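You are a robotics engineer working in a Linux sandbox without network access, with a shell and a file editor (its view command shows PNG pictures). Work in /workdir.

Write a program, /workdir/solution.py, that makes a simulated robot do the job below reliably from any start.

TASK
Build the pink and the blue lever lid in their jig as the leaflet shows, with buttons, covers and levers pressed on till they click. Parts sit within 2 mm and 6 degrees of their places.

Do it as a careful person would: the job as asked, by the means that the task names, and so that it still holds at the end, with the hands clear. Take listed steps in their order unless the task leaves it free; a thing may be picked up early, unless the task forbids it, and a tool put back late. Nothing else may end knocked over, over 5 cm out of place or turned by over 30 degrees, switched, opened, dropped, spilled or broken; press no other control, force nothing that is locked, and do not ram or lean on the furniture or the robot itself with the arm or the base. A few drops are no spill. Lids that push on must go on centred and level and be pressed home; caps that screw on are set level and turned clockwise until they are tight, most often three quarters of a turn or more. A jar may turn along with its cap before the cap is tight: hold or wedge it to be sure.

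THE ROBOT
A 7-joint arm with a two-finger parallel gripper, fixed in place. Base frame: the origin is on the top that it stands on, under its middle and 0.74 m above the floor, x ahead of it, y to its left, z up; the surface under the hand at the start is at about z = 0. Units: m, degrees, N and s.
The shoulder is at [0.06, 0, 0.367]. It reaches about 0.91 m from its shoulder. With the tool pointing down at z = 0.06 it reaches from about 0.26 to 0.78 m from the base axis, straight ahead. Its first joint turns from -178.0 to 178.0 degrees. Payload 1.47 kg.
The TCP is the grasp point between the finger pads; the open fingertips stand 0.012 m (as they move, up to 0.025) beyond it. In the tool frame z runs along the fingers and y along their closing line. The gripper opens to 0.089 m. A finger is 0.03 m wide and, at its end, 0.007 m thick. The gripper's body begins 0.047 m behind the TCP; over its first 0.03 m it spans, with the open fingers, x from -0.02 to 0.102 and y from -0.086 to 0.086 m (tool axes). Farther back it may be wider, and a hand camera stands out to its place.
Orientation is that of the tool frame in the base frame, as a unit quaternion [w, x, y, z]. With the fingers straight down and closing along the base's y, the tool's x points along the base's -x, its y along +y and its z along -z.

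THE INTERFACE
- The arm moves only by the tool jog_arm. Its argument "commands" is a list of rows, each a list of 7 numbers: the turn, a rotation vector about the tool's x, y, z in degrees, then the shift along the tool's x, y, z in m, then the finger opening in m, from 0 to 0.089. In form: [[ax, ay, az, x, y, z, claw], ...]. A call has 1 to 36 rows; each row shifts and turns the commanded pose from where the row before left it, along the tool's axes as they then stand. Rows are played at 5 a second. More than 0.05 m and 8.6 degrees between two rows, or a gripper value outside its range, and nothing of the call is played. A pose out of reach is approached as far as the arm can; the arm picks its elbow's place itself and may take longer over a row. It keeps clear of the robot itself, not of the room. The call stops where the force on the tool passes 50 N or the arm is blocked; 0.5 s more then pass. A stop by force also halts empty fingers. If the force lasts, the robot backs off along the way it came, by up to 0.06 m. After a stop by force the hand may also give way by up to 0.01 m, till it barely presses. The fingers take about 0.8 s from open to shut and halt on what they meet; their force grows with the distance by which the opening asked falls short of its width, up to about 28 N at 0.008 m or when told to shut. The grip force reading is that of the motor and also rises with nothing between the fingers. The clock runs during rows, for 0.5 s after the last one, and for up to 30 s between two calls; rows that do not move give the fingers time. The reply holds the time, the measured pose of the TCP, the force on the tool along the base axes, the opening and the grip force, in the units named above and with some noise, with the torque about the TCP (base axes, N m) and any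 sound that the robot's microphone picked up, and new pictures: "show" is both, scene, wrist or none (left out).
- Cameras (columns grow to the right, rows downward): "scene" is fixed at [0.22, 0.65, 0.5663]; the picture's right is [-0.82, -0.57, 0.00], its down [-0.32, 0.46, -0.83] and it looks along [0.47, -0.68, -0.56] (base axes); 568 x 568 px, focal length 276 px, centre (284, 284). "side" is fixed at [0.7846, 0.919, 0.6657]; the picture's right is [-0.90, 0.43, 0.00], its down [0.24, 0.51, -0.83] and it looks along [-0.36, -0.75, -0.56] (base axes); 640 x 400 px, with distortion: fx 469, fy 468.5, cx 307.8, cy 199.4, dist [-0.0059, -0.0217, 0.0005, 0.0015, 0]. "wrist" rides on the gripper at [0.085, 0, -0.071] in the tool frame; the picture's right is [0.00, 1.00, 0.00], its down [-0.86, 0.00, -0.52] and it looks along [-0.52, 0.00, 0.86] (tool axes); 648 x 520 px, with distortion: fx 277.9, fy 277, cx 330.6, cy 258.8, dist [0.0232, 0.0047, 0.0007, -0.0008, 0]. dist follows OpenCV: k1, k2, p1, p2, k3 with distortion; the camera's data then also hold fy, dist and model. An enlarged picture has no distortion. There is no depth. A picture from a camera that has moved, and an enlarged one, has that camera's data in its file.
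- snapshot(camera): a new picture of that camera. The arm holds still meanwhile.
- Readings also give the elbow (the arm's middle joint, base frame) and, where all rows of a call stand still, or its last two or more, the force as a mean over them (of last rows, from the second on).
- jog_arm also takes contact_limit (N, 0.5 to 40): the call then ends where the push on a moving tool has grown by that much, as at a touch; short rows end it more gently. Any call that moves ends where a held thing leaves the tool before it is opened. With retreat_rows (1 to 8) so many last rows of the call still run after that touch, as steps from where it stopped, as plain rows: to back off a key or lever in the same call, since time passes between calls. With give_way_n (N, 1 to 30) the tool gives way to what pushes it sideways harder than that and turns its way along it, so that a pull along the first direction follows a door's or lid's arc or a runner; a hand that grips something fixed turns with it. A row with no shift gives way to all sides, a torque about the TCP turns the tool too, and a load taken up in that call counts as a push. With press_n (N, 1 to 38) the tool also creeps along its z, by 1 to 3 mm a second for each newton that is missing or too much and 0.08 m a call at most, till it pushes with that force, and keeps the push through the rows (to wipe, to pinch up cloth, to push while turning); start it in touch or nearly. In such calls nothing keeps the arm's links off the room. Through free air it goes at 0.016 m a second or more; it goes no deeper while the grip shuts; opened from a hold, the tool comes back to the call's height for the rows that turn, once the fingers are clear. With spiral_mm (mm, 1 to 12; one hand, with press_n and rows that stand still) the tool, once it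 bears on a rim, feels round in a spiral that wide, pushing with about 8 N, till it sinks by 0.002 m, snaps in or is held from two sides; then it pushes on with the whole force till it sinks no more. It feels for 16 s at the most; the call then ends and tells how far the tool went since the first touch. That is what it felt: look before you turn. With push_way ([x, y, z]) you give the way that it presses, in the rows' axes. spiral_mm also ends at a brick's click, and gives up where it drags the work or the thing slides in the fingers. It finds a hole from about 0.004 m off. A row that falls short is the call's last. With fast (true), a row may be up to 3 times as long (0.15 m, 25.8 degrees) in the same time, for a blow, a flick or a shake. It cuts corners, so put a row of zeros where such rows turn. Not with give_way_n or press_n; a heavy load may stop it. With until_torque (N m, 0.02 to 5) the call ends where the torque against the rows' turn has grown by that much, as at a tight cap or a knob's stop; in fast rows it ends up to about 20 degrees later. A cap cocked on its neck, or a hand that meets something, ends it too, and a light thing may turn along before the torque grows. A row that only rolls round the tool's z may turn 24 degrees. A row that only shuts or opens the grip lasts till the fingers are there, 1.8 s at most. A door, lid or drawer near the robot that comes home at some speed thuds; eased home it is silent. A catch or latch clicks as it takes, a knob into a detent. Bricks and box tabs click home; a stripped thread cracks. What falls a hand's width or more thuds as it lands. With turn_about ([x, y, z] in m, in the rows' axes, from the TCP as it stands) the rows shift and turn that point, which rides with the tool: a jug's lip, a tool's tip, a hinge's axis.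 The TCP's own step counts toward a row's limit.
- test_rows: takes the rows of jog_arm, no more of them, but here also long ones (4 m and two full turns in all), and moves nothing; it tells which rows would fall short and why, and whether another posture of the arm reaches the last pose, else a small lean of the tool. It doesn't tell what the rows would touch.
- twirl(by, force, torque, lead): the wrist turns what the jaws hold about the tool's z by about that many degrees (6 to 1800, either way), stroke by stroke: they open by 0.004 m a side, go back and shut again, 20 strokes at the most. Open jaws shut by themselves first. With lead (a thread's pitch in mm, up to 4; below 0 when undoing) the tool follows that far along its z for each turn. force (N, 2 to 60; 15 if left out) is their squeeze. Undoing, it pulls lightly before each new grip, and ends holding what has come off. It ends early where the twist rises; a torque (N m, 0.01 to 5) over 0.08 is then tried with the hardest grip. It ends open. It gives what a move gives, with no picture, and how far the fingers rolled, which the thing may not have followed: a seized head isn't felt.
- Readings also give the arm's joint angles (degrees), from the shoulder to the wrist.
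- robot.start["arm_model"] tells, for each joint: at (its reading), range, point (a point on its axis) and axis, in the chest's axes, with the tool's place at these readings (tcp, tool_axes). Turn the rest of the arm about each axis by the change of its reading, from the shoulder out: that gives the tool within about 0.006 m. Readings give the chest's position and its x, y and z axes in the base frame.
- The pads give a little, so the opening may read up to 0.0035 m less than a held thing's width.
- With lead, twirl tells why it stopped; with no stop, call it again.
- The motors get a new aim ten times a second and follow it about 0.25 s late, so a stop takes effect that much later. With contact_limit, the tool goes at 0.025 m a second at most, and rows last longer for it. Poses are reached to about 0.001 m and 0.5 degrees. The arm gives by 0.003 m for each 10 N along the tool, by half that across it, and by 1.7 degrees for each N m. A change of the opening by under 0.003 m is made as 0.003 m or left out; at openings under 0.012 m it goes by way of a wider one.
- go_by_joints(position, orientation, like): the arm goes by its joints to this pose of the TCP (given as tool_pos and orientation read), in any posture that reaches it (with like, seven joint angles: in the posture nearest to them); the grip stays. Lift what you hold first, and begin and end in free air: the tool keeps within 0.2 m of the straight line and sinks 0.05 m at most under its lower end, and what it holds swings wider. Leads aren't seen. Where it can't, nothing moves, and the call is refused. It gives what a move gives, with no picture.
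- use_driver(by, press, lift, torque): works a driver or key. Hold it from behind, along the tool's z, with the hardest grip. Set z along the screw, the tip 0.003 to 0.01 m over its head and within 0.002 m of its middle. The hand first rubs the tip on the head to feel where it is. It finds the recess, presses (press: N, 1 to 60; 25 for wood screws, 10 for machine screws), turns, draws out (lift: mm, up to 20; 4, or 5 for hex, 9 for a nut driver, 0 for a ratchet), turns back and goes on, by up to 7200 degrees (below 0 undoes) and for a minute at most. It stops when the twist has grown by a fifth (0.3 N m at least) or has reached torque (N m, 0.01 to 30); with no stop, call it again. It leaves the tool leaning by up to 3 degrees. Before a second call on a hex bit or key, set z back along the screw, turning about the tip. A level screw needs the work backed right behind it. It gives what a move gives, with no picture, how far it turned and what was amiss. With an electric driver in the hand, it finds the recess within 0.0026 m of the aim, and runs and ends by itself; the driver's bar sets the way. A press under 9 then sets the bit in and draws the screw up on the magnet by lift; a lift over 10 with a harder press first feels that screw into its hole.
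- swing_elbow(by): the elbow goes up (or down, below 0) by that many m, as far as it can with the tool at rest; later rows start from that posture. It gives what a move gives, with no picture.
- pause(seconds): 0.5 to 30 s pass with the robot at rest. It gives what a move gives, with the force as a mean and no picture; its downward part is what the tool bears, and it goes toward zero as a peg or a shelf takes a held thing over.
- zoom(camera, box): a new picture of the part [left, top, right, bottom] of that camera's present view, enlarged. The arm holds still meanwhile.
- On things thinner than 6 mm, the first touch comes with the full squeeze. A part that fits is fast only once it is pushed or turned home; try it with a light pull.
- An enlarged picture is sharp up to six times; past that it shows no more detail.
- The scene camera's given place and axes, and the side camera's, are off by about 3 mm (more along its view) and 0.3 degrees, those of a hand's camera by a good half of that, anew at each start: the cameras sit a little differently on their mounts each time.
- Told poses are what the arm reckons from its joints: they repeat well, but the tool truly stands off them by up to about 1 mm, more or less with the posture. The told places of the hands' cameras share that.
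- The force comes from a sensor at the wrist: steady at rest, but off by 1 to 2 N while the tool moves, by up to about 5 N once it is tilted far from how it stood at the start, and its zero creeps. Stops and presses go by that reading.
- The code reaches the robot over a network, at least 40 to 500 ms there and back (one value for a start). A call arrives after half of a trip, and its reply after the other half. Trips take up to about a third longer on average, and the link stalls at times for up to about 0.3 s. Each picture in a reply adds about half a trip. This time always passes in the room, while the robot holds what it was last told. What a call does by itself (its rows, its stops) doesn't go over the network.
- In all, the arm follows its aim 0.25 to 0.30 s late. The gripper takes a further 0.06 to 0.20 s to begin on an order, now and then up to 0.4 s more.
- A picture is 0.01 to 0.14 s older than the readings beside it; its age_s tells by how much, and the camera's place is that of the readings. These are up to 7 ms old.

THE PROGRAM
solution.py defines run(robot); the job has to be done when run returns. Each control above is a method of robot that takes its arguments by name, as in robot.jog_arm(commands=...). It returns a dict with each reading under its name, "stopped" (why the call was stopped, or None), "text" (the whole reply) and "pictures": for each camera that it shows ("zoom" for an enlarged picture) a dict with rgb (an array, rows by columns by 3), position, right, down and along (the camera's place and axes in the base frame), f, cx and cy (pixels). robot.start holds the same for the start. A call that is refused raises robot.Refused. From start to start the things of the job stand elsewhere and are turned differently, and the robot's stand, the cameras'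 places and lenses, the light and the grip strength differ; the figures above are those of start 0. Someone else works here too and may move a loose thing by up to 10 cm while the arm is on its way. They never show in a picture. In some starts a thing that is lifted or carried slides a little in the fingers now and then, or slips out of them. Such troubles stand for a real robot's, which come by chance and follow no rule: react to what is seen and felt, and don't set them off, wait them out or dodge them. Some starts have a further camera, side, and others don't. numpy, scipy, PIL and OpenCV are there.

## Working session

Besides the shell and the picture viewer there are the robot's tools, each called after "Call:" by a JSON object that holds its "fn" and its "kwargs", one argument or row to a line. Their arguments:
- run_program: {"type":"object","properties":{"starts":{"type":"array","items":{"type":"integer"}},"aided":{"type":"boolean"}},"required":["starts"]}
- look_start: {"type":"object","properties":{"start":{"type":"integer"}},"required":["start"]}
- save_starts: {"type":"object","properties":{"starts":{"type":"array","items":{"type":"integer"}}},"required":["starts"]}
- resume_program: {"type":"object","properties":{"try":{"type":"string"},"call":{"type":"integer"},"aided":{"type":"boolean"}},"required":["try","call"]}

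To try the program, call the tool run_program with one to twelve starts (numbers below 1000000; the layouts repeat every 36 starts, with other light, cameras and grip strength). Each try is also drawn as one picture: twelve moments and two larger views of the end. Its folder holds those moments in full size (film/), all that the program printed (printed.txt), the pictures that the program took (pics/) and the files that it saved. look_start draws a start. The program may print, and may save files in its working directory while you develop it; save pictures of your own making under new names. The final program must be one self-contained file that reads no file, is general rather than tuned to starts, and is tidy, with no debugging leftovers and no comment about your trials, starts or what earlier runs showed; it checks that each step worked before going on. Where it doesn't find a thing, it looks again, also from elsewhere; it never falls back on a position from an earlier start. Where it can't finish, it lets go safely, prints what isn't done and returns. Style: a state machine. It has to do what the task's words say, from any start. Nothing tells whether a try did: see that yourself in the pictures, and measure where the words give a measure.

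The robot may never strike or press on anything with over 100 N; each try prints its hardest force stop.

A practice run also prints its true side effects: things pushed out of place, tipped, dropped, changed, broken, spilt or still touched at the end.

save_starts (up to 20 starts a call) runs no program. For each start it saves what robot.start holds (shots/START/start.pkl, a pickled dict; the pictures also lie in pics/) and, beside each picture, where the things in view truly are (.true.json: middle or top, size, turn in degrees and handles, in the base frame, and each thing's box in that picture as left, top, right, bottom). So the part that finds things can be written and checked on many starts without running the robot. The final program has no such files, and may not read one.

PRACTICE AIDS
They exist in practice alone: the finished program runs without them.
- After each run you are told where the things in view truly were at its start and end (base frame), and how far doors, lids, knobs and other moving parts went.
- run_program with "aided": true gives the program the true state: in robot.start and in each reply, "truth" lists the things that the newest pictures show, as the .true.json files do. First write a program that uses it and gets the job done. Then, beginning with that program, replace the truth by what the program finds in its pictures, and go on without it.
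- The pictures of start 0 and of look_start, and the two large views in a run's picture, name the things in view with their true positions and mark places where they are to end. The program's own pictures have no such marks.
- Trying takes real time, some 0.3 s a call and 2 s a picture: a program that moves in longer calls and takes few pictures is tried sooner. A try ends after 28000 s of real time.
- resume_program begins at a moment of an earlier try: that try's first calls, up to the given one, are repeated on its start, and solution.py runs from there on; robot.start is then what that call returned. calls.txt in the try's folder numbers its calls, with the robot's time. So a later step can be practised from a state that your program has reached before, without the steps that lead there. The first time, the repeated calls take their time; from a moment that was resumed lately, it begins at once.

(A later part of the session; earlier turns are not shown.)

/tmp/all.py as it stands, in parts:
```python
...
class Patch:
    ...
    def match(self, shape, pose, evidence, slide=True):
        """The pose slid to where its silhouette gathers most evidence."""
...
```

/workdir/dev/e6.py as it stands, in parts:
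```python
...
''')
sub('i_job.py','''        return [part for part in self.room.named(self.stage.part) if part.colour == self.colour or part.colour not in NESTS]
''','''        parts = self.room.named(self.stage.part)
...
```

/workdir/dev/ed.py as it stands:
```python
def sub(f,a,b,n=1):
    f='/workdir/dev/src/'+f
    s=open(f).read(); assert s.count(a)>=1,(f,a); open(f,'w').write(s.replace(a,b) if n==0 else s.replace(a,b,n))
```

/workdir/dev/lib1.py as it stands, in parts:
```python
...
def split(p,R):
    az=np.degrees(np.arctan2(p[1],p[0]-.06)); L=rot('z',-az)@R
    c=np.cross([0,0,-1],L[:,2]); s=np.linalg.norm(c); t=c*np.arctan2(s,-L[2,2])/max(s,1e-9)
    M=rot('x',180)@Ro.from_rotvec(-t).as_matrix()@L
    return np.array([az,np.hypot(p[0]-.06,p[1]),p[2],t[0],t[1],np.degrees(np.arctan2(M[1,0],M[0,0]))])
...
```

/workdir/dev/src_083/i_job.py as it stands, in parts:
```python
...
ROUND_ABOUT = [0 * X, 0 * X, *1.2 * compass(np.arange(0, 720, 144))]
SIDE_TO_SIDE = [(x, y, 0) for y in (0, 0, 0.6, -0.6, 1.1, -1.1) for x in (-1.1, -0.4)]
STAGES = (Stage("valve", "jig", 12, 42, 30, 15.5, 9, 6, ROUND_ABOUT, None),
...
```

Call:
{"fn": "run_program", "kwargs": {
  "starts": [175,100,109,86,177,178,179,180,181,182,183,184]
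}}

```text
start 175: the program ran to its end; ended at 1065 s after 634 calls; force stops 0; side effects: none; picture: runs/091_start175/film.png
truly, at the start (base frame, m): lid valve middle [0.596, 0.484, 0.023], turned 168.0 degrees; valve seal middle [0.512, 0.334, 0.006], turned -31.0 degrees; lid stopper middle [0.475, 0.073, 0.012], turned -36.0 degrees; valve spring middle [0.67, 0.214, 0.008], turned -31.0 degrees; lid valve middle [0.253, 0.09, 0.023], turned -29.0 degrees; valve seal middle [0.36, 0.031, 0.006], turned -34.0 degrees; lid stopper middle [0.546, 0.123, 0.012], turned 31.0 degrees; valve spring middle [0.401, -0.167, 0.008], turned -77.0 degrees; valve button middle [0.737, 0.201, 0.006], turned 20.0 degrees; lid cover middle [0.401, 0.341, 0.014], turned -155.0 degrees; lid lever middle [0.767, 0.314, 0.005], turned -91.0 degrees; valve button middle [0.343, -0.177, 0.006], turned -74.0 degrees; lid cover middle [0.396, -0.055, 0.014], turned 69.0 degrees; lid lever middle [0.296, -0.034, 0.005], turned -130.0 degrees
truly, at the end (base frame, m): lid valve middle [0.367, 0.134, 0.035], turned 149.0 degrees; valve seal middle [0.367, 0.134, 0.022], turned -53.0 degrees; lid stopper middle [0.444, 0.212, 0.032], turned -22.0 degrees; valve spring middle [0.367, 0.134, 0.041], turned -24.0 degrees; lid valve middle [0.445, 0.212, 0.035], turned -39.0 degrees; valve seal middle [0.445, 0.213, 0.022], turned -8.0 degrees; lid stopper middle [0.367, 0.134, 0.032], turned 32.0 degrees; valve spring middle [0.444, 0.212, 0.041], turned -21.0 degrees; valve button middle [0.445, 0.212, 0.056], turned 27.0 degrees; lid cover middle [0.446, 0.211, 0.052], turned -46.0 degrees; lid lever middle [0.431, 0.226, 0.063], turned -46.0 degrees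; valve button middle [0.367, 0.134, 0.056], turned -25.0 degrees; lid cover middle [0.368, 0.133, 0.052], turned -44.0 degrees; lid lever middle [0.353, 0.148, 0.063], turned -44.0 degrees; leaflet middle [0.628, -0.049, 0.133], turned -135.0 degrees
spring of the pink lid: the fingers did not close on it
spring of the pink lid: it is no longer where it was
lever of the pink lid: it does not go in
Both lids are built.

start 100: the program ran to its end; ended at 741 s after 457 calls; force stops 0; side effects: none; picture: runs/091_start100/film.png
truly, at the start (base frame, m): lid valve middle [0.602, 0.258, 0.023], turned 46.0 degrees; valve seal middle [0.598, 0.144, 0.006], turned 113.0 degrees; lid stopper middle [0.556, 0.201, 0.012], turned -138.0 degrees; valve spring middle [0.674, 0.337, 0.008], turned -130.0 degrees; lid valve middle [0.269, -0.058, 0.023], turned -47.0 degrees; valve seal middle [0.158, -0.06, 0.006], turned -134.0 degrees; lid stopper middle [0.373, -0.098, 0.012], turned -105.0 degrees; valve spring middle [0.262, 0.074, 0.008], turned -44.0 degrees; valve button middle [0.595, 0.419, 0.006], turned 11.0 degrees; lid cover middle [0.441, 0.293, 0.014], turned -171.0 degrees; lid lever middle [0.5, 0.111, 0.005], turned -126.0 degrees; valve button middle [0.227, -0.32, 0.006], turned 153.0 degrees; lid cover middle [0.452, -0.02, 0.014], turned 108.0 degrees; lid lever middle [0.3, -0.191, 0.005], turned 98.0 degrees
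truly, at the end (base frame, m): lid valve middle [0.332, 0.028, 0.035], turned 26.0 degrees; valve seal middle [0.41, 0.106, 0.022], turned 115.0 degrees; lid stopper middle [0.41, 0.107, 0.032], turned -143.0 degrees; valve spring middle [0.331, 0.028, 0.041], turned -152.0 degrees; lid valve middle [0.41, 0.106, 0.035], turned -14.0 degrees; valve seal middle [0.332, 0.028, 0.022], turned 134.0 degrees; lid stopper middle [0.332, 0.028, 0.032], turned -80.0 degrees; valve spring middle [0.41, 0.107, 0.041], turned -34.0 degrees; valve button middle [0.332, 0.028, 0.056], turned -26.0 degrees; lid cover middle [0.411, 0.105, 0.052], turned -45.0 degrees; lid lever middle [0.396, 0.121, 0.063], turned -45.0 degrees; valve button middle [0.41, 0.106, 0.056], turned -130.0 degrees; lid cover middle [0.333, 0.027, 0.052], turned -43.0 degrees; lid lever middle [0.317, 0.041, 0.063], turned -43.0 degrees; leaflet middle [0.603, -0.13, 0.133], turned -135.0 degrees
Both lids are built.

start 109: the program ran to its end; ended at 914 s after 557 calls; force stops 0; side effects: none; picture: runs/091_start109/film.png
truly, at the start (base frame, m): lid valve middle [0.403, 0.577, 0.023], turned 159.0 degrees; valve seal middle [0.423, 0.427, 0.006], turned 51.0 degrees; lid stopper middle [0.341, 0.461, 0.012], turned -25.0 degrees; valve spring middle [0.442, 0.711, 0.008], turned -91.0 degrees; lid valve middle [0.339, 0.203, 0.023], turned 123.0 degrees; valve seal middle [0.347, 0.013, 0.006], turned -146.0 degrees; lid stopper middle [0.43, 0.247, 0.012], turned 110.0 degrees; valve spring middle [0.412, 0.328, 0.008], turned -145.0 degrees; valve button middle [0.32, 0.601, 0.006], turned -166.0 degrees; lid cover middle [0.141, 0.633, 0.014], turned 80.0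 degrees; lid lever middle [0.238, 0.539, 0.005], turned 115.0 degrees; valve button middle [0.556, -0.01, 0.006], turned 137.0 degrees; lid cover middle [0.254, 0.075, 0.014], turned 21.0 degrees; lid lever middle [0.444, 0.035, 0.008], turned -83.0 degrees
truly, at the end (base frame, m): lid valve middle [0.265, 0.414, 0.035], turned 159.0 degrees; valve seal middle [0.265, 0.414, 0.022], turned 59.0 degrees; lid stopper middle [0.264, 0.414, 0.032], turned -18.0 degrees; valve spring middle [0.265, 0.304, 0.041], turned -8.0 degrees; lid valve middle [0.265, 0.304, 0.035], turned 140.0 degrees; valve seal middle [0.265, 0.304, 0.022], turned -97.0 degrees; lid stopper middle [0.264, 0.304, 0.032], turned 133.0 degrees; valve spring middle [0.264, 0.414, 0.041], turned -138.0 degrees; valve button middle [0.265, 0.414, 0.056], turned -165.0 degrees; lid cover middle [0.266, 0.414, 0.052], turned -2.0 degrees; lid lever middle [0.245, 0.415, 0.063], turned -2.0 degrees; valve button middle [0.265, 0.304, 0.056], turned -168.0 degrees; lid cover middle [0.266, 0.304, 0.052], turned 0.0 degrees; lid lever middle [0.245, 0.304, 0.063], turned 0.0 degrees; leaflet middle [0.578, 0.398, 0.133], turned -90.0 degrees
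valve of the pink lid: it is no longer where it was
lever of the pink lid: it did not click
lever of the blue lid: it did not click
Both lids are built.

start 86: the program ran to its end; ended at 680 s after 477 calls; force stops 0; side effects: none; picture: runs/091_start86/film.png
truly, at the start (base frame, m): lid valve middle [0.42, 0.258, 0.023], turned -151.0 degrees; valve seal middle [0.499, 0.453, 0.006], turned 10.0 degrees; lid stopper middle [0.185, 0.475, 0.012], turned 126.0 degrees; valve spring middle [0.354, 0.239, 0.008], turned -177.0 degrees; lid valve middle [0.398, -0.026, 0.023], turned 58.0 degrees; valve seal middle [0.423, 0.155, 0.006], turned -62.0 degrees; lid stopper middle [0.28, -0.117, 0.012], turned 167.0 degrees; valve spring middle [0.324, 0.038, 0.008], turned 141.0 degrees; valve button middle [0.307, 0.289, 0.006], turned -170.0 degrees; lid cover middle [0.41, 0.594, 0.014], turned -110.0 degrees; lid lever middle [0.306, 0.335, 0.005], turned -166.0 degrees; valve button middle [0.326, -0.041, 0.006], turned -68.0 degrees; lid cover middle [0.375, -0.283, 0.014], turned 22.0 degrees; lid lever middle [0.474, -0.113, 0.005], turned -108.0 degrees; leaflet middle [0.575, 0.158, 0.133], turned -89.0 degrees
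truly, at the end (base frame, m): lid valve middle [0.266, 0.215, 0.035], turned -133.0 degrees; valve seal middle [0.265, 0.105, 0.022], turned -11.0 degrees; lid stopper middle [0.266, 0.216, 0.032], turned 93.0 degrees; lid valve middle [0.266, 0.105, 0.035], turned 76.0 degrees; valve seal middle [0.266, 0.215, 0.022], turned -44.0 degrees; lid stopper middle [0.266, 0.105, 0.032], turned -135.0 degrees; valve spring middle [0.266, 0.105, 0.041], turned 148.0 degrees; valve button middle [0.266, 0.215, 0.056], turned -171.0 degrees; lid cover middle [0.268, 0.216, 0.052], turned 0.0 degrees; lid lever middle [0.246, 0.216, 0.063], turned 0.0 degrees; valve button middle [0.266, 0.105, 0.056], turned -22.0 degrees; lid cover middle [0.268, 0.105, 0.052], turned -1.0 degrees; lid lever middle [0.247, 0.106, 0.063], turned -1.0 degrees; leaflet middle [0.575, 0.158, 0.133], turned -89.0 degrees
button of the blue lid: the fingers did not close on it
button of the blue lid: it is no longer where it was
Both lids are built.

start 177: the program ran to its end; ended at 627 s after 437 calls; force stops 0; side effects: none; picture: runs/091_start177/film.png
truly, at the start (base frame, m): lid valve middle [0.567, -0.32, 0.023], turned -162.0 degrees; valve seal middle [0.422, -0.364, 0.006], turned -100.0 degrees; lid stopper middle [0.493, -0.367, 0.012], turned 148.0 degrees; valve spring middle [0.552, -0.383, 0.008], turned 70.0 degrees; lid valve middle [0.339, -0.363, 0.023], turned -157.0 degrees; valve seal middle [0.095, -0.244, 0.006], turned -34.0 degrees; lid stopper middle [0.189, -0.242, 0.012], turned 118.0 degrees; valve spring middle [0.265, -0.362, 0.008], turned 81.0 degrees; valve button middle [0.611, -0.401, 0.006], turned 165.0 degrees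; lid cover middle [0.651, -0.172, 0.014], turned 115.0 degrees; lid lever middle [0.427, -0.45, 0.005], turned 168.0 degrees; valve button middle [0.042, -0.31, 0.006], turned -142.0 degrees; lid cover middle [0.15, -0.413, 0.014], turned -165.0 degrees; lid lever middle [0.059, -0.513, 0.005], turned -135.0 degrees
truly, at the end (base frame, m): lid valve middle [0.305, -0.265, 0.035], turned -172.0 degrees; valve seal middle [0.415, -0.264, 0.022], turned -91.0 degrees; lid stopper middle [0.414, -0.264, 0.032], turned 141.0 degrees; valve spring middle [0.305, -0.264, 0.041], turned 58.0 degrees; lid valve middle [0.415, -0.264, 0.035], turned -138.0 degrees; valve seal middle [0.305, -0.264, 0.022], turned 8.0 degrees; lid stopper middle [0.305, -0.264, 0.032], turned 130.0 degrees; valve spring middle [0.415, -0.265, 0.041], turned 91.0 degrees; valve button middle [0.415, -0.264, 0.056], turned 164.0 degrees; lid cover middle [0.414, -0.266, 0.052], turned -91.0 degrees; lid lever middle [0.415, -0.245, 0.063], turned -91.0 degrees; valve button middle [0.305, -0.265, 0.056], turned -91.0 degrees; lid cover middle [0.305, -0.266, 0.052], turned -90.0 degrees; lid lever middle [0.305, -0.245, 0.063], turned -89.0 degrees; leaflet middle [0.36, -0.579, 0.133], turned 180.0 degrees
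Both lids are built.

start 178: the program ran to its end; ended at 785 s after 533 calls; force stops 0; side effects: none; picture: runs/091_start178/film.png
truly, at the start (base frame, m): lid valve middle [0.813, 0.278, 0.023], turned 153.0 degrees; valve seal middle [0.56, 0.009, 0.006], turned -55.0 degrees; lid stopper middle [0.669, 0.209, 0.012], turned -52.0 degrees; valve spring middle [0.624, 0.049, 0.008], turned 100.0 degrees; lid valve middle [0.394, -0.081, 0.023], turned 83.0 degrees; valve seal middle [0.46, -0.055, 0.006], turned -148.0 degrees; lid stopper middle [0.644, 0.104, 0.012], turned 42.0 degrees; valve spring middle [0.428, -0.118, 0.008], turned 88.0 degrees; valve button middle [0.582, 0.124, 0.006], turned -126.0 degrees; lid cover middle [0.499, 0.247, 0.014], turned 34.0 degrees; lid lever middle [0.589, -0.017, 0.005], turned -90.0 degrees; valve button middle [0.484, -0.008, 0.006], turned 89.0 degrees; lid cover middle [0.38, -0.179, 0.014], turned -140.0 degrees; lid lever middle [0.237, -0.336, 0.005], turned -146.0 degrees; leaflet middle [0.628, -0.19, 0.133], turned -135.0 degrees
truly, at the end (base frame, m): lid valve middle [0.367, -0.007, 0.035], turned 64.0 degrees; valve seal middle [0.367, -0.007, 0.022], turned -60.0 degrees; lid stopper middle [0.445, 0.071, 0.032], turned -60.0 degrees; valve spring middle [0.367, -0.007, 0.041], turned 85.0 degrees; lid valve middle [0.445, 0.071, 0.035], turned 115.0 degrees; valve seal middle [0.445, 0.07, 0.022], turned -132.0 degrees; lid stopper middle [0.367, -0.006, 0.032], turned 24.0 degrees; valve spring middle [0.445, 0.071, 0.041], turned 111.0 degrees; valve button middle [0.367, -0.007, 0.056], turned -143.0 degrees; lid cover middle [0.446, 0.069, 0.052],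 turned -48.0 degrees; lid lever middle [0.432, 0.085, 0.063], turned -48.0 degrees; valve button middle [0.445, 0.071, 0.056], turned 107.0 degrees; lid cover middle [0.368, -0.008, 0.052], turned -46.0 degrees; lid lever middle [0.353, 0.008, 0.063], turned -46.0 degrees; leaflet middle [0.628, -0.19, 0.133], turned -135.0 degrees
valve of the blue lid: a move ended early (the held thing left the tool; the commanded pose is now the measured one)
lever of the pink lid: it did not click
lever of the blue lid: it did not click
Both lids are built.

start 179: the program ran to its end; ended at 623 s after 460 calls; force stops 0; side effects: none; picture: runs/091_start179/film.png
truly, at the start (base frame, m): lid valve middle [0.433, 0.476, 0.023], turned -139.0 degrees; valve seal middle [0.289, 0.649, 0.006], turned -37.0 degrees; lid stopper middle [0.143, 0.605, 0.012], turned 170.0 degrees; valve spring middle [0.306, 0.599, 0.008], turned 52.0 degrees; lid valve middle [0.43, 0.4, 0.023], turned 56.0 degrees; valve seal middle [0.27, 0.117, 0.006], turned -111.0 degrees; lid stopper middle [0.416, 0.308, 0.012], turned 48.0 degrees; valve spring middle [0.493, 0.017, 0.008], turned -82.0 degrees; valve button middle [0.351, 0.456, 0.006], turned -123.0 degrees; lid cover middle [0.403, 0.574, 0.014], turned 30.0 degrees; lid lever middle [0.392, 0.714, 0.005], turned 142.0 degrees; valve button middle [0.349, 0.214, 0.006], turned -35.0 degrees; lid cover middle [0.412, 0.137, 0.014], turned -91.0 degrees; lid lever middle [0.277, 0.211, 0.005], turned 73.0 degrees; leaflet middle [0.579, 0.36, 0.133], turned -90.0 degrees
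truly, at the end (base frame, m): lid valve middle [0.265, 0.304, 0.035], turned -137.0 degrees; valve seal middle [0.265, 0.305, 0.022], turned -48.0 degrees; lid stopper middle [0.264, 0.415, 0.032], turned 149.0 degrees; valve spring middle [0.264, 0.415, 0.041], turned 48.0 degrees; lid valve middle [0.264, 0.415, 0.035], turned 66.0 degrees; valve seal middle [0.264, 0.415, 0.022], turned -83.0 degrees; lid stopper middle [0.265, 0.304, 0.032], turned 57.0 degrees; valve spring middle [0.264, 0.304, 0.041], turned -36.0 degrees; valve button middle [0.264, 0.415, 0.056], turned -112.0 degrees; lid cover middle [0.266, 0.415, 0.052], turned -1.0 degrees; lid lever middle [0.245, 0.415, 0.063], turned -1.0 degrees; valve button middle [0.265, 0.304, 0.056], turned -13.0 degrees; lid cover middle [0.267, 0.304, 0.052], turned 0.0 degrees; lid lever middle [0.245, 0.305, 0.063], turned 0.0 degrees; leaflet middle [0.579, 0.36, 0.133], turned -90.0 degrees
Both lids are built.

start 180: the program ran to its end; ended at 704 s after 470 calls; force stops 0; side effects: none; picture: runs/091_start180/film.png
truly, at the start (base frame, m): lid valve middle [0.65, 0.378, 0.023], turned -139.0 degrees; valve seal middle [0.38, 0.101, 0.006], turned 64.0 degrees; lid stopper middle [0.519, 0.257, 0.012], turned 29.0 degrees; valve spring middle [0.729, 0.387, 0.008], turned 50.0 degrees; lid valve middle [0.511, 0.139, 0.023], turned -179.0 degrees; valve seal middle [0.432, 0.152, 0.006], turned -2.0 degrees; lid stopper middle [0.333, -0.265, 0.012], turned -71.0 degrees; valve spring middle [0.289, 0.047, 0.008], turned -4.0 degrees; valve button middle [0.484, 0.306, 0.006], turned 60.0 degrees; lid cover middle [0.762, 0.223, 0.014], turned -172.0 degrees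; lid lever middle [0.555, 0.38, 0.005], turned -49.0 degrees; valve button middle [0.439, 0.02, 0.006], turned -149.0 degrees; lid cover middle [0.323, -0.031, 0.014], turned 142.0 degrees; lid lever middle [0.466, 0.062, 0.005], turned -44.0 degrees; leaflet middle [0.593, -0.013, 0.133], turned -135.0 degrees
truly, at the end (base frame, m): lid valve middle [0.332, 0.17, 0.035], turned -147.0 degrees; valve seal middle [0.332, 0.17, 0.022], turned 76.0 degrees; lid stopper middle [0.409, 0.247, 0.032], turned 35.0 degrees; valve spring middle [0.332, 0.17, 0.041], turned 12.0 degrees; lid valve middle [0.41, 0.247, 0.035], turned -163.0 degrees; valve seal middle [0.41, 0.248, 0.022], turned 14.0 degrees; lid stopper middle [0.332, 0.17, 0.032], turned 3.0 degrees; valve button middle [0.41, 0.247, 0.056], turned 57.0 degrees; lid cover middle [0.411, 0.246, 0.052], turned -44.0 degrees; lid lever middle [0.395, 0.261, 0.063], turned -44.0 degrees; valve button middle [0.332, 0.17, 0.056], turned -123.0 degrees; lid cover middle [0.333, 0.169, 0.052], turned -46.0 degrees; lid lever middle [0.318, 0.184, 0.063], turned -46.0 degrees; leaflet middle [0.593, -0.013, 0.133], turned -135.0 degrees
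Both lids are built.

start 181: the program ran to its end; ended at 700 s after 464 calls; force stops 0; side effects: none; picture: runs/091_start181/film.png
truly, at the start (base frame, m): lid valve middle [0.403, 0.577, 0.023], turned 159.0 degrees; valve seal middle [0.423, 0.427, 0.006], turned 51.0 degrees; lid stopper middle [0.341, 0.461, 0.012], turned -25.0 degrees; valve spring middle [0.442, 0.711, 0.008], turned -91.0 degrees; lid valve middle [0.339, 0.203, 0.023], turned 123.0 degrees; valve seal middle [0.347, 0.013, 0.006], turned -146.0 degrees; lid stopper middle [0.43, 0.247, 0.012], turned 110.0 degrees; valve spring middle [0.412, 0.328, 0.008], turned -145.0 degrees; valve button middle [0.32, 0.601, 0.006], turned -166.0 degrees; lid cover middle [0.141, 0.633, 0.014], turned 80.0 degrees; lid lever middle [0.238, 0.539, 0.005], turned 115.0 degrees; valve button middle [0.556, -0.01, 0.006], turned 137.0 degrees; lid cover middle [0.254, 0.075, 0.014], turned 21.0 degrees; lid lever middle [0.444, 0.035, 0.008], turned -83.0 degrees; leaflet middle [0.578, 0.398, 0.133], turned -90.0 degrees
truly, at the end (base frame, m): lid valve middle [0.265, 0.306, 0.035], turned 159.0 degrees; valve seal middle [0.264, 0.306, 0.022], turned 50.0 degrees; lid stopper middle [0.264, 0.415, 0.032], turned -14.0 degrees; valve spring middle [0.265, 0.306, 0.041], turned 5.0 degrees; lid valve middle [0.264, 0.415, 0.035], turned 157.0 degrees; valve seal middle [0.264, 0.414, 0.022], turned -79.0 degrees; lid stopper middle [0.265, 0.306, 0.032], turned 130.0 degrees; valve spring middle [0.264, 0.415, 0.041], turned -132.0 degrees; valve button middle [0.264, 0.415, 0.056], turned -164.0 degrees; lid cover middle [0.266, 0.415, 0.052], turned 0.0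 degrees; lid lever middle [0.245, 0.415, 0.063], turned 1.0 degrees; valve button middle [0.265, 0.306, 0.056], turned -163.0 degrees; lid cover middle [0.267, 0.306, 0.052], turned 0.0 degrees; lid lever middle [0.245, 0.305, 0.063], turned 0.0 degrees; leaflet middle [0.578, 0.398, 0.133], turned -90.0 degrees
seal of the pink lid: the fingers did not close on it
seal of the pink lid: it is no longer where it was
Both lids are built.

start 182: the program ran to its end; ended at 740 s after 434 calls; force stops 0; side effects: none; picture: runs/091_start182/film.png
truly, at the start (base frame, m): lid valve middle [0.69, 0.204, 0.023], turned 62.0 degrees; valve seal middle [0.377, 0.192, 0.006], turned -124.0 degrees; lid stopper middle [0.597, 0.29, 0.012], turned -170.0 degrees; valve spring middle [0.567, -0.03, 0.008], turned -35.0 degrees; lid valve middle [0.441, -0.087, 0.023], turned 110.0 degrees; valve seal middle [0.506, -0.038, 0.006], turned -163.0 degrees; lid stopper middle [0.388, -0.184, 0.012], turned 161.0 degrees; valve spring middle [0.363, -0.115, 0.008], turned 15.0 degrees; valve button middle [0.609, 0.073, 0.006], turned -57.0 degrees; lid cover middle [0.756, 0.005, 0.014], turned -109.0 degrees; lid lever middle [0.472, 0.129, 0.005], turned 69.0 degrees; valve button middle [0.295, -0.383, 0.006], turned -139.0 degrees; lid cover middle [0.306, -0.267, 0.014], turned 143.0 degrees; lid lever middle [0.261, -0.318, 0.018], turned -45.0 degrees; leaflet middle [0.593, -0.225, 0.133], turned -135.0 degrees
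truly, at the end (base frame, m): lid valve middle [0.333, -0.042, 0.035], turned 33.0 degrees; valve seal middle [0.332, -0.042, 0.022], turned -170.0 degrees; lid stopper middle [0.41, 0.035, 0.032], turned 165.0 degrees; valve spring middle [0.333, -0.042, 0.041], turned -61.0 degrees; lid valve middle [0.41, 0.036, 0.035], turned 125.0 degrees; valve seal middle [0.411, 0.036, 0.022], turned -148.0 degrees; lid stopper middle [0.332, -0.042, 0.032], turned -178.0 degrees; valve spring middle [0.41, 0.035, 0.041], turned 38.0 degrees; valve button middle [0.41, 0.036, 0.056], turned -65.0 degrees; lid cover middle [0.411, 0.034, 0.052], turned -44.0 degrees; lid lever middle [0.396, 0.049, 0.063], turned -44.0 degrees; valve button middle [0.333, -0.042, 0.056], turned -95.0 degrees; lid cover middle [0.334, -0.043, 0.052], turned -45.0 degrees; lid lever middle [0.319, -0.028, 0.063], turned -45.0 degrees; leaflet middle [0.593, -0.225, 0.133], turned -135.0 degrees
Both lids are built.

start 183: the program ran to its end; ended at 835 s after 499 calls; force stops 0; side effects: none; picture: runs/091_start183/film.png
truly, at the start (base frame, m): lid valve middle [0.654, 0.371, 0.023], turned -8.0 degrees; valve seal middle [0.522, 0.195, 0.006], turned 137.0 degrees; lid stopper middle [0.564, 0.04, 0.012], turned 2.0 degrees; valve spring middle [0.622, 0.14, 0.008], turned -156.0 degrees; lid valve middle [0.509, -0.031, 0.023], turned 104.0 degrees; valve seal middle [0.438, -0.169, 0.006], turned 13.0 degrees; lid stopper middle [0.374, -0.123, 0.012], turned -46.0 degrees; valve spring middle [0.279, 0.043, 0.008], turned -74.0 degrees; valve button middle [0.845, 0.064, 0.006], turned 88.0 degrees; lid cover middle [0.558, 0.307, 0.014], turned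 -76.0 degrees; lid lever middle [0.734, 0.212, 0.005], turned -3.0 degrees; valve button middle [0.341, -0.414, 0.006], turned -177.0 degrees; lid cover middle [0.381, -0.253, 0.014], turned -109.0 degrees; lid lever middle [0.343, -0.347, 0.005], turned 150.0 degrees; leaflet middle [0.679, -0.141, 0.133], turned -136.0 degrees
truly, at the end (base frame, m): lid valve middle [0.368, -0.006, 0.035], turned -53.0 degrees; valve seal middle [0.445, 0.07, 0.022], turned 115.0 degrees; lid stopper middle [0.445, 0.07, 0.032], turned 7.0 degrees; valve spring middle [0.368, -0.006, 0.041], turned -179.0 degrees; lid valve middle [0.445, 0.07, 0.035], turned 116.0 degrees; valve seal middle [0.368, -0.007, 0.022], turned 35.0 degrees; lid stopper middle [0.367, -0.006, 0.032], turned -23.0 degrees; valve spring middle [0.445, 0.07, 0.041], turned -76.0 degrees; valve button middle [0.368, -0.006, 0.056], turned 38.0 degrees; lid cover middle [0.446, 0.069, 0.052], turned -45.0 degrees; lid lever middle [0.431, 0.084, 0.063], turned -45.0 degrees; valve button middle [0.445, 0.07, 0.056], turned -112.0 degrees; lid cover middle [0.369, -0.008, 0.052], turned -44.0 degrees; lid lever middle [0.353, 0.007, 0.063], turned -44.0 degrees; leaflet middle [0.679, -0.141, 0.133], turned -136.0 degrees
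button of the blue lid: the hand cannot get at it
button of the blue lid: the hand cannot get at it
Both lids are built.

start 184: the program ran to its end; ended at 731 s after 474 calls; force stops 0; side effects: none; picture: runs/091_start184/film.png
truly, at the start (base frame, m): lid valve middle [0.367, -0.339, 0.023], turned -120.0 degrees; valve seal middle [0.444, -0.061, 0.006], turned 158.0 degrees; lid stopper middle [0.474, -0.331, 0.012], turned -103.0 degrees; valve spring middle [0.478, -0.259, 0.008], turned -40.0 degrees; lid valve middle [0.104, -0.164, 0.023], turned 121.0 degrees; valve seal middle [0.267, -0.304, 0.006], turned -123.0 degrees; lid stopper middle [0.193, -0.324, 0.012], turned -170.0 degrees; valve spring middle [0.124, -0.225, 0.008], turned 92.0 degrees; valve button middle [0.751, -0.306, 0.006], turned -37.0 degrees; lid cover middle [0.59, -0.201, 0.014], turned -44.0 degrees; lid lever middle [0.265, -0.368, 0.005], turned 75.0 degrees; valve button middle [0.08, -0.288, 0.006], turned -13.0 degrees; lid cover middle [0.097, -0.352, 0.014], turned -175.0 degrees; lid lever middle [0.019, -0.393, 0.006], turned -110.0 degrees
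truly, at the end (base frame, m): lid valve middle [0.365, -0.215, 0.035], turned -99.0 degrees; valve seal middle [0.255, -0.214, 0.022], turned 116.0 degrees; lid stopper middle [0.365, -0.214, 0.032], turned -105.0 degrees; valve spring middle [0.366, -0.215, 0.041], turned -48.0 degrees; lid valve middle [0.255, -0.215, 0.035], turned 150.0 degrees; valve seal middle [0.365, -0.215, 0.022], turned -102.0 degrees; lid stopper middle [0.255, -0.215, 0.032], turned -149.0 degrees; valve spring middle [0.255, -0.215, 0.041], turned 122.0 degrees; valve button middle [0.255, -0.215, 0.056], turned -57.0 degrees; lid cover middle [0.365, -0.216, 0.052], turned -91.0 degrees; lid lever middle [0.365, -0.195, 0.063], turned -91.0 degrees; valve button middle [0.365, -0.215, 0.056], turned 39.0 degrees; lid cover middle [0.255, -0.217, 0.052], turned -90.0 degrees; lid lever middle [0.256, -0.195, 0.063], turned -90.0 degrees; leaflet middle [0.31, -0.529, 0.133], turned 180.0 degrees
Both lids are built.
```

```bash
cd /workdir; sed -n '/STATE choose lever pink/,/STATE choose lever blue/p' runs/091_start175/log.txt | grep -E "^(held|base|hook|insert|grasped|TROUBLE|STATE (line_up|set_down)|   view)" | sed -e 's/  */ /g' -e 's/\[ /[/g' | awk '/^ view/{v=$2;next} /^STATE line_up/{printf "\n";next} /^held/{printf "v%s ",v} {printf "%s | ",substr($0,1,62)}' | cut -c1-260 | head -24; echo; sed -n '/STATE choose button blue/,/STATE choose cover pink/p' runs/091_start183/log.txt | grep -E "^(STATE|plan|TROUBLE)" | cut -c1-130 | head -30
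```

```text
grasped 66.4 [1.1 -0.2 -0.4 0.2 0.2 -0. ] | STATE set_down lever pink 873 s call 404 | grasped 18.0 [-0.1 0.8 0. 0. 0. 0. ] | 
v69 held [-0.2 0.1 -0.1] [-0. 0.2 0.5] 0.51 | base cover [-0. -0.5 0. ] [0. 0. -0.4] 0.58 | hook at 8.4 [-2.2 0.2 9.4] | insert 0 height 74.8 off [-1.5 0.2 13.6 -0.1 7.8 0.1] | 
v70 held [-0.1 0.1 0.2] [0.2 -0.6 -0. ] 0.52 | base cover [-0. -0.2 0. ] [0. 0. -0.3] 0.58 | hook at 7.9 [-0.4 -0.4 8.9] | insert 1 height 74.3 off [0.3 -0.3 13.1 0.1 7.8 -0.2] | 
v71 held [-0.1 -0. -0.1] [-0.1 -1.2 -0. ] 0.50 | base cover [0.6 0.4 0. ] [0. 0. -0.] 0.56 | hook at 8.4 [-0.7 -0.2 9.4] | insert 2 height 75.0 off [0.1 -0.2 13.8 -0. 8.1 -0. ] | 
v72 held [-0.1 -0. 0.3] [0.1 -0.7 -0.1] 0.52 | base cover [0.2 0.4 0. ] [0. 0. 0.1] 0.58 | hook at 8.5 [-0.2 -0.9 9.5] | insert 3 height 75.0 off [0.5 -0.9 13.8 -0.1 8. 0.1] | 
v73 held [0. -0.1 -0.2] [0.1 -0. -0.1] 0.49 | base cover [-0.4 -0.8 0. ] [0. 0. -0.8] 0.57 | hook at 8.5 [-0.3 1.3 9.5] | insert 4 height 75.0 off [0.4 1.3 13.8 0.1 8. -0. ] | 
v74 held [0. 0.1 0.3] [-0. -0.4 0.1] 0.49 | base cover [0.3 -0. 0. ] [0. 0. -0.1] 0.57 | hook at 8.5 [-0.2 1.2 9.5] | insert 5 height 74.9 off [0.5 1.2 13.7 0.1 7.9 -0. ] | 
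v75 held [0.1 -0. -0.3] [0. 0.2 -0.1] 0.49 | base cover [-0.3 0.2 0. ] [0. 0. -0.1] 0.57 | hook at 8.7 [-0.6 -0. 9.7] | insert 6 height 75.2 off [0.1 -0. 14. 0.1 8.1 -0. ] | 
v76 held [0. -0. -0.2] [0.1 0.1 -0.1] 0.50 | base cover [0. -0.5 0. ] [0. 0. -0.4] 0.58 | hook at 8.6 [-0.2 -0.6 9.6] | insert 7 height 75.0 off [0.5 -0.8 13.8 -0.1 7.9 0.2] | 
v77 held [0.2 0. -0.2] [0. -0.2 0. ] 0.50 | base cover [-0.9 -0. 0. ] [0. 0. 0.] 0.59 | hook at 8.8 [-0.8 0.8 9.8] | insert 8 height 75.2 off [-0.1 0.7 14. 0.1 7.8 0.2] | 
v78 held [0.1 0.1 -0.2] [-0. -0.3 0.1] 0.49 | base cover [-0.3 0.3 0. ] [0. 0. 0.1] 0.57 | hook at 8.8 [-0.5 1.3 9.8] | insert 9 height 75.4 off [0.2 1.4 14.2 0. 8.3 -0.1] | 
v79 held [0.1 -0. -0.1] [0.1 -0.1 0. ] 0.48 | base cover [0.6 -0.1 0. ] [0. 0. -0.1] 0.59 | hook at 9.0 [-1.1 -1.5 10. ] | insert 10 height 75.4 off [-0.4 -1.5 14.2 0. 7.9 0. ] | 
v80 held [0. -0. 0.] [0.1 -0.3 -0. ] 0.49 | base cover [-0. -0.2 0. ] [0. 0. 0.] 0.60 | hook at 8.8 [0.1 -1.5 9.8] | insert 11 height 75.3 off [0.8 -1.5 14.1 0.2 8. 0. ] | TROUBLE it does not go in  | STATE set_down lever pink 1021 s call 531 | grasped 18.0 [-
v85 held [-0.5 0.1 -0. ] [0.1 -0.3 -0.1] 0.51 | base cover [0. 0.3 0. ] [0. 0. -0.2] 0.55 | hook at 0.2 [-1.1 0.2 1.2] | insert 0 height 61.9 off [-0.8 0.3 0.7 0.1 0.1 -0. ] | 

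STATE choose button blue 545 s call 239
STATE inspect button blue 546 s call 239
STATE choose button blue 552 s call 243
TROUBLE the hand cannot get at it 
STATE recover button blue 554 s call 243
STATE choose button blue 555 s call 244
STATE inspect button blue 560 s call 246
STATE choose button blue 563 s call 248
TROUBLE the hand cannot get at it 
STATE recover button blue 564 s call 248
STATE search_jig button blue 566 s call 249
STATE choose button blue 580 s call 259
plan button [843.6  64.7   0.    0.    0.    0. ] [  5.3 780.2  29.6 -41.8 -31.8 -52.8] open 28 cost 22.3 False
STATE approach button blue 588 s call 263
plan button [843.7  65.6   0.    0.    0.    0. ] [  5.4 780.5  29.6 -41.8 -31.7 -52.9] open 28 cost 20.5 False
STATE grasp button blue 597 s call 268
STATE set_down button blue 602 s call 271
STATE choose button blue 614 s call 279
plan button [644.3 106.4   0.    0.    0.    0. ] [  10.3  593.9   27.4    0.     0.  -100.3] open 28 cost 0.8 True
STATE approach button blue 614 s call 279
plan button [644.5 106.3   0.    0.    0.    0. ] [  10.3  594.    27.4    0.     0.  -100.3] open 28 cost 0.0 True
STATE grasp button blue 619 s call 283
STATE carry button blue 624 s call 286
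STATE line_up button blue 628 s call 288
STATE insert button blue 631 s call 290
STATE release button blue 644 s call 295
STATE verify button blue 646 s call 297
STATE press button blue 647 s call 299
STATE next_step button blue 661 s call 307
STATE choose cover pink 661 s call 307
```

```bash
cd /workdir; python3 - <<'EOF'
import cv2,numpy as np
ims=[]
for v in (69,80,85):
    im=cv2.imread(f'runs/091_start175/v{v:03d}.png'); im=cv2.resize(im,(480,385),interpolation=cv2.INTER_AREA); cv2.putText(im,str(v),(3,14),0,0.5,(0,255,255),1); ims.append(im)
cv2.imwrite('/tmp/a.png',np.hstack(ims))
EOF
python3 - <<'EOF'
import glob,re,collections
C=collections.Counter()
for f in sorted(glob.glob('/workdir/runs/0[789]*/log.txt')):
    if int(f.split('/')[3][:3])<73: continue
    st=None
    for l in open(f):
        if l.startswith('STATE'): st=l.split()
        elif l.startswith('insert') and st[2]=='lever':
            w=l.split()
            if float(w[3])<63.8: C[int(w[1])]+=1
        elif l.startswith('TROUBLE it does not go in') and st[2]=='lever': C['never']+=1; print(f)
print(sorted(C.items(),key=str))
EOF
```

```text
/workdir/runs/091_start175/log.txt
[('never', 1), (0, 74), (1, 22), (11, 1), (2, 6), (3, 3)]
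```

View /tmp/a.png

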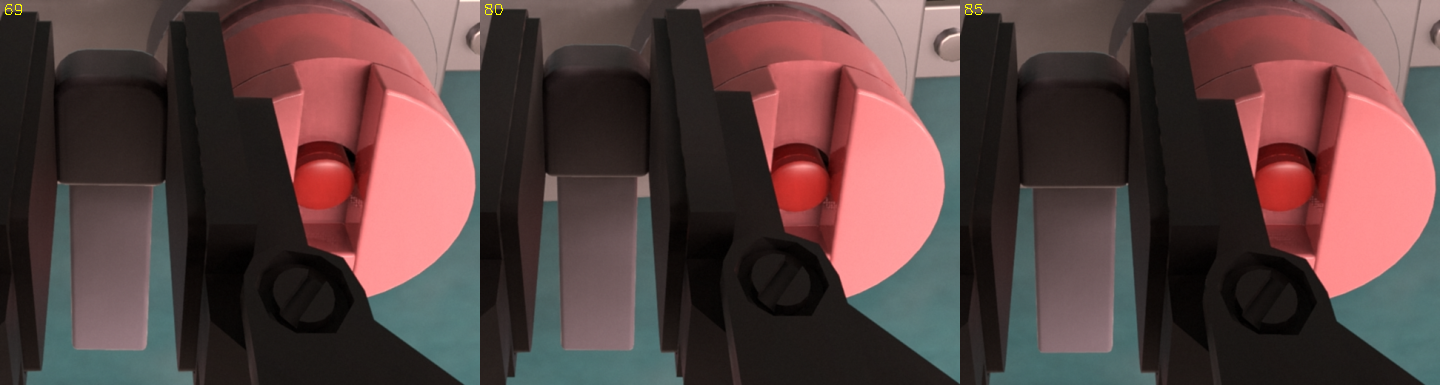

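```bash
cd /workdir; python3 - <<'EOF'
import glob,re,numpy as np
D=[]
for f in sorted(glob.glob('/workdir/runs/0[5-9]*/log.txt')):
    if int(f.split('/')[3][:3])<58: continue
    for l in open(f):
        m=re.match(r'hook at (\S+) \[(.*?)\]',l)
        if m: x,y,z=map(float,m[2].split()); D.append((x,y,float(m[1])))
D=np.array(D); ok=D[:,2]<3.5; print(len(D),ok.mean())
for name,c,edges,sel in (('x',0,(-4,-2,-1.5,-1.1,-0.7,-0.3,0.1,2),abs(D[:,1])<0.7),('y',1,(-3,-1,-0.6,-0.2,0.2,0.6,1,3),D[:,0]<9)):
    print(name,[(a,int(m.sum()),round(float(ok[m].mean()),2)) for a,b in zip(edges,edges[1:]) if (m:=sel&(D[:,c]>=a)&(D[:,c]<b)).any()])
print(np.histogram(D[~ok,2],bins=[3.5,5,6,7,8,9,10,20])[0])
EOF
```

```text
320 0.63125
x [(-4, 2, 0.5), (-2, 6, 0.5), (-1.5, 36, 0.67), (-1.1, 81, 0.77), (-0.7, 75, 0.68), (-0.3, 44, 0.73), (0.1, 29, 0.62)]
y [(-3, 4, 0.0), (-1, 15, 0.0), (-0.6, 54, 0.44), (-0.2, 104, 0.73), (0.2, 100, 0.81), (0.6, 36, 0.58), (1, 7, 0.0)]
[ 5  2  3 15 62 30  1]
```

```bash
cd /workdir/dev; python3 - <<'EOF'
from ed import sub
sub('i_job.py','SIDE_TO_SIDE = [(x, y, 0) for y in (0, 0, 0.6, -0.6, 1.1, -1.1) for x in (-1.1, -0.4)]','SIDE_TO_SIDE = [(x, y, 0) for y in (0.2, 0.2, 0.6, -0.2, 0.9, -0.5) for x in (-1.1, -0.4)]')
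EOF
python3 build.py; python3 smoke.py | wc -l; cp -r src src_092; python3 build.py final; cp ../solution.py final_092.py; cd ..; grep -cE "note\(|#dbg|pickle|open\(|truth|keep\(view|snap\(" solution.py; awk 'length>120' solution.py | wc -l; diff dev/final_085.py solution.py | grep -c '^[<>]'
```

```text
40
0
0
47
```

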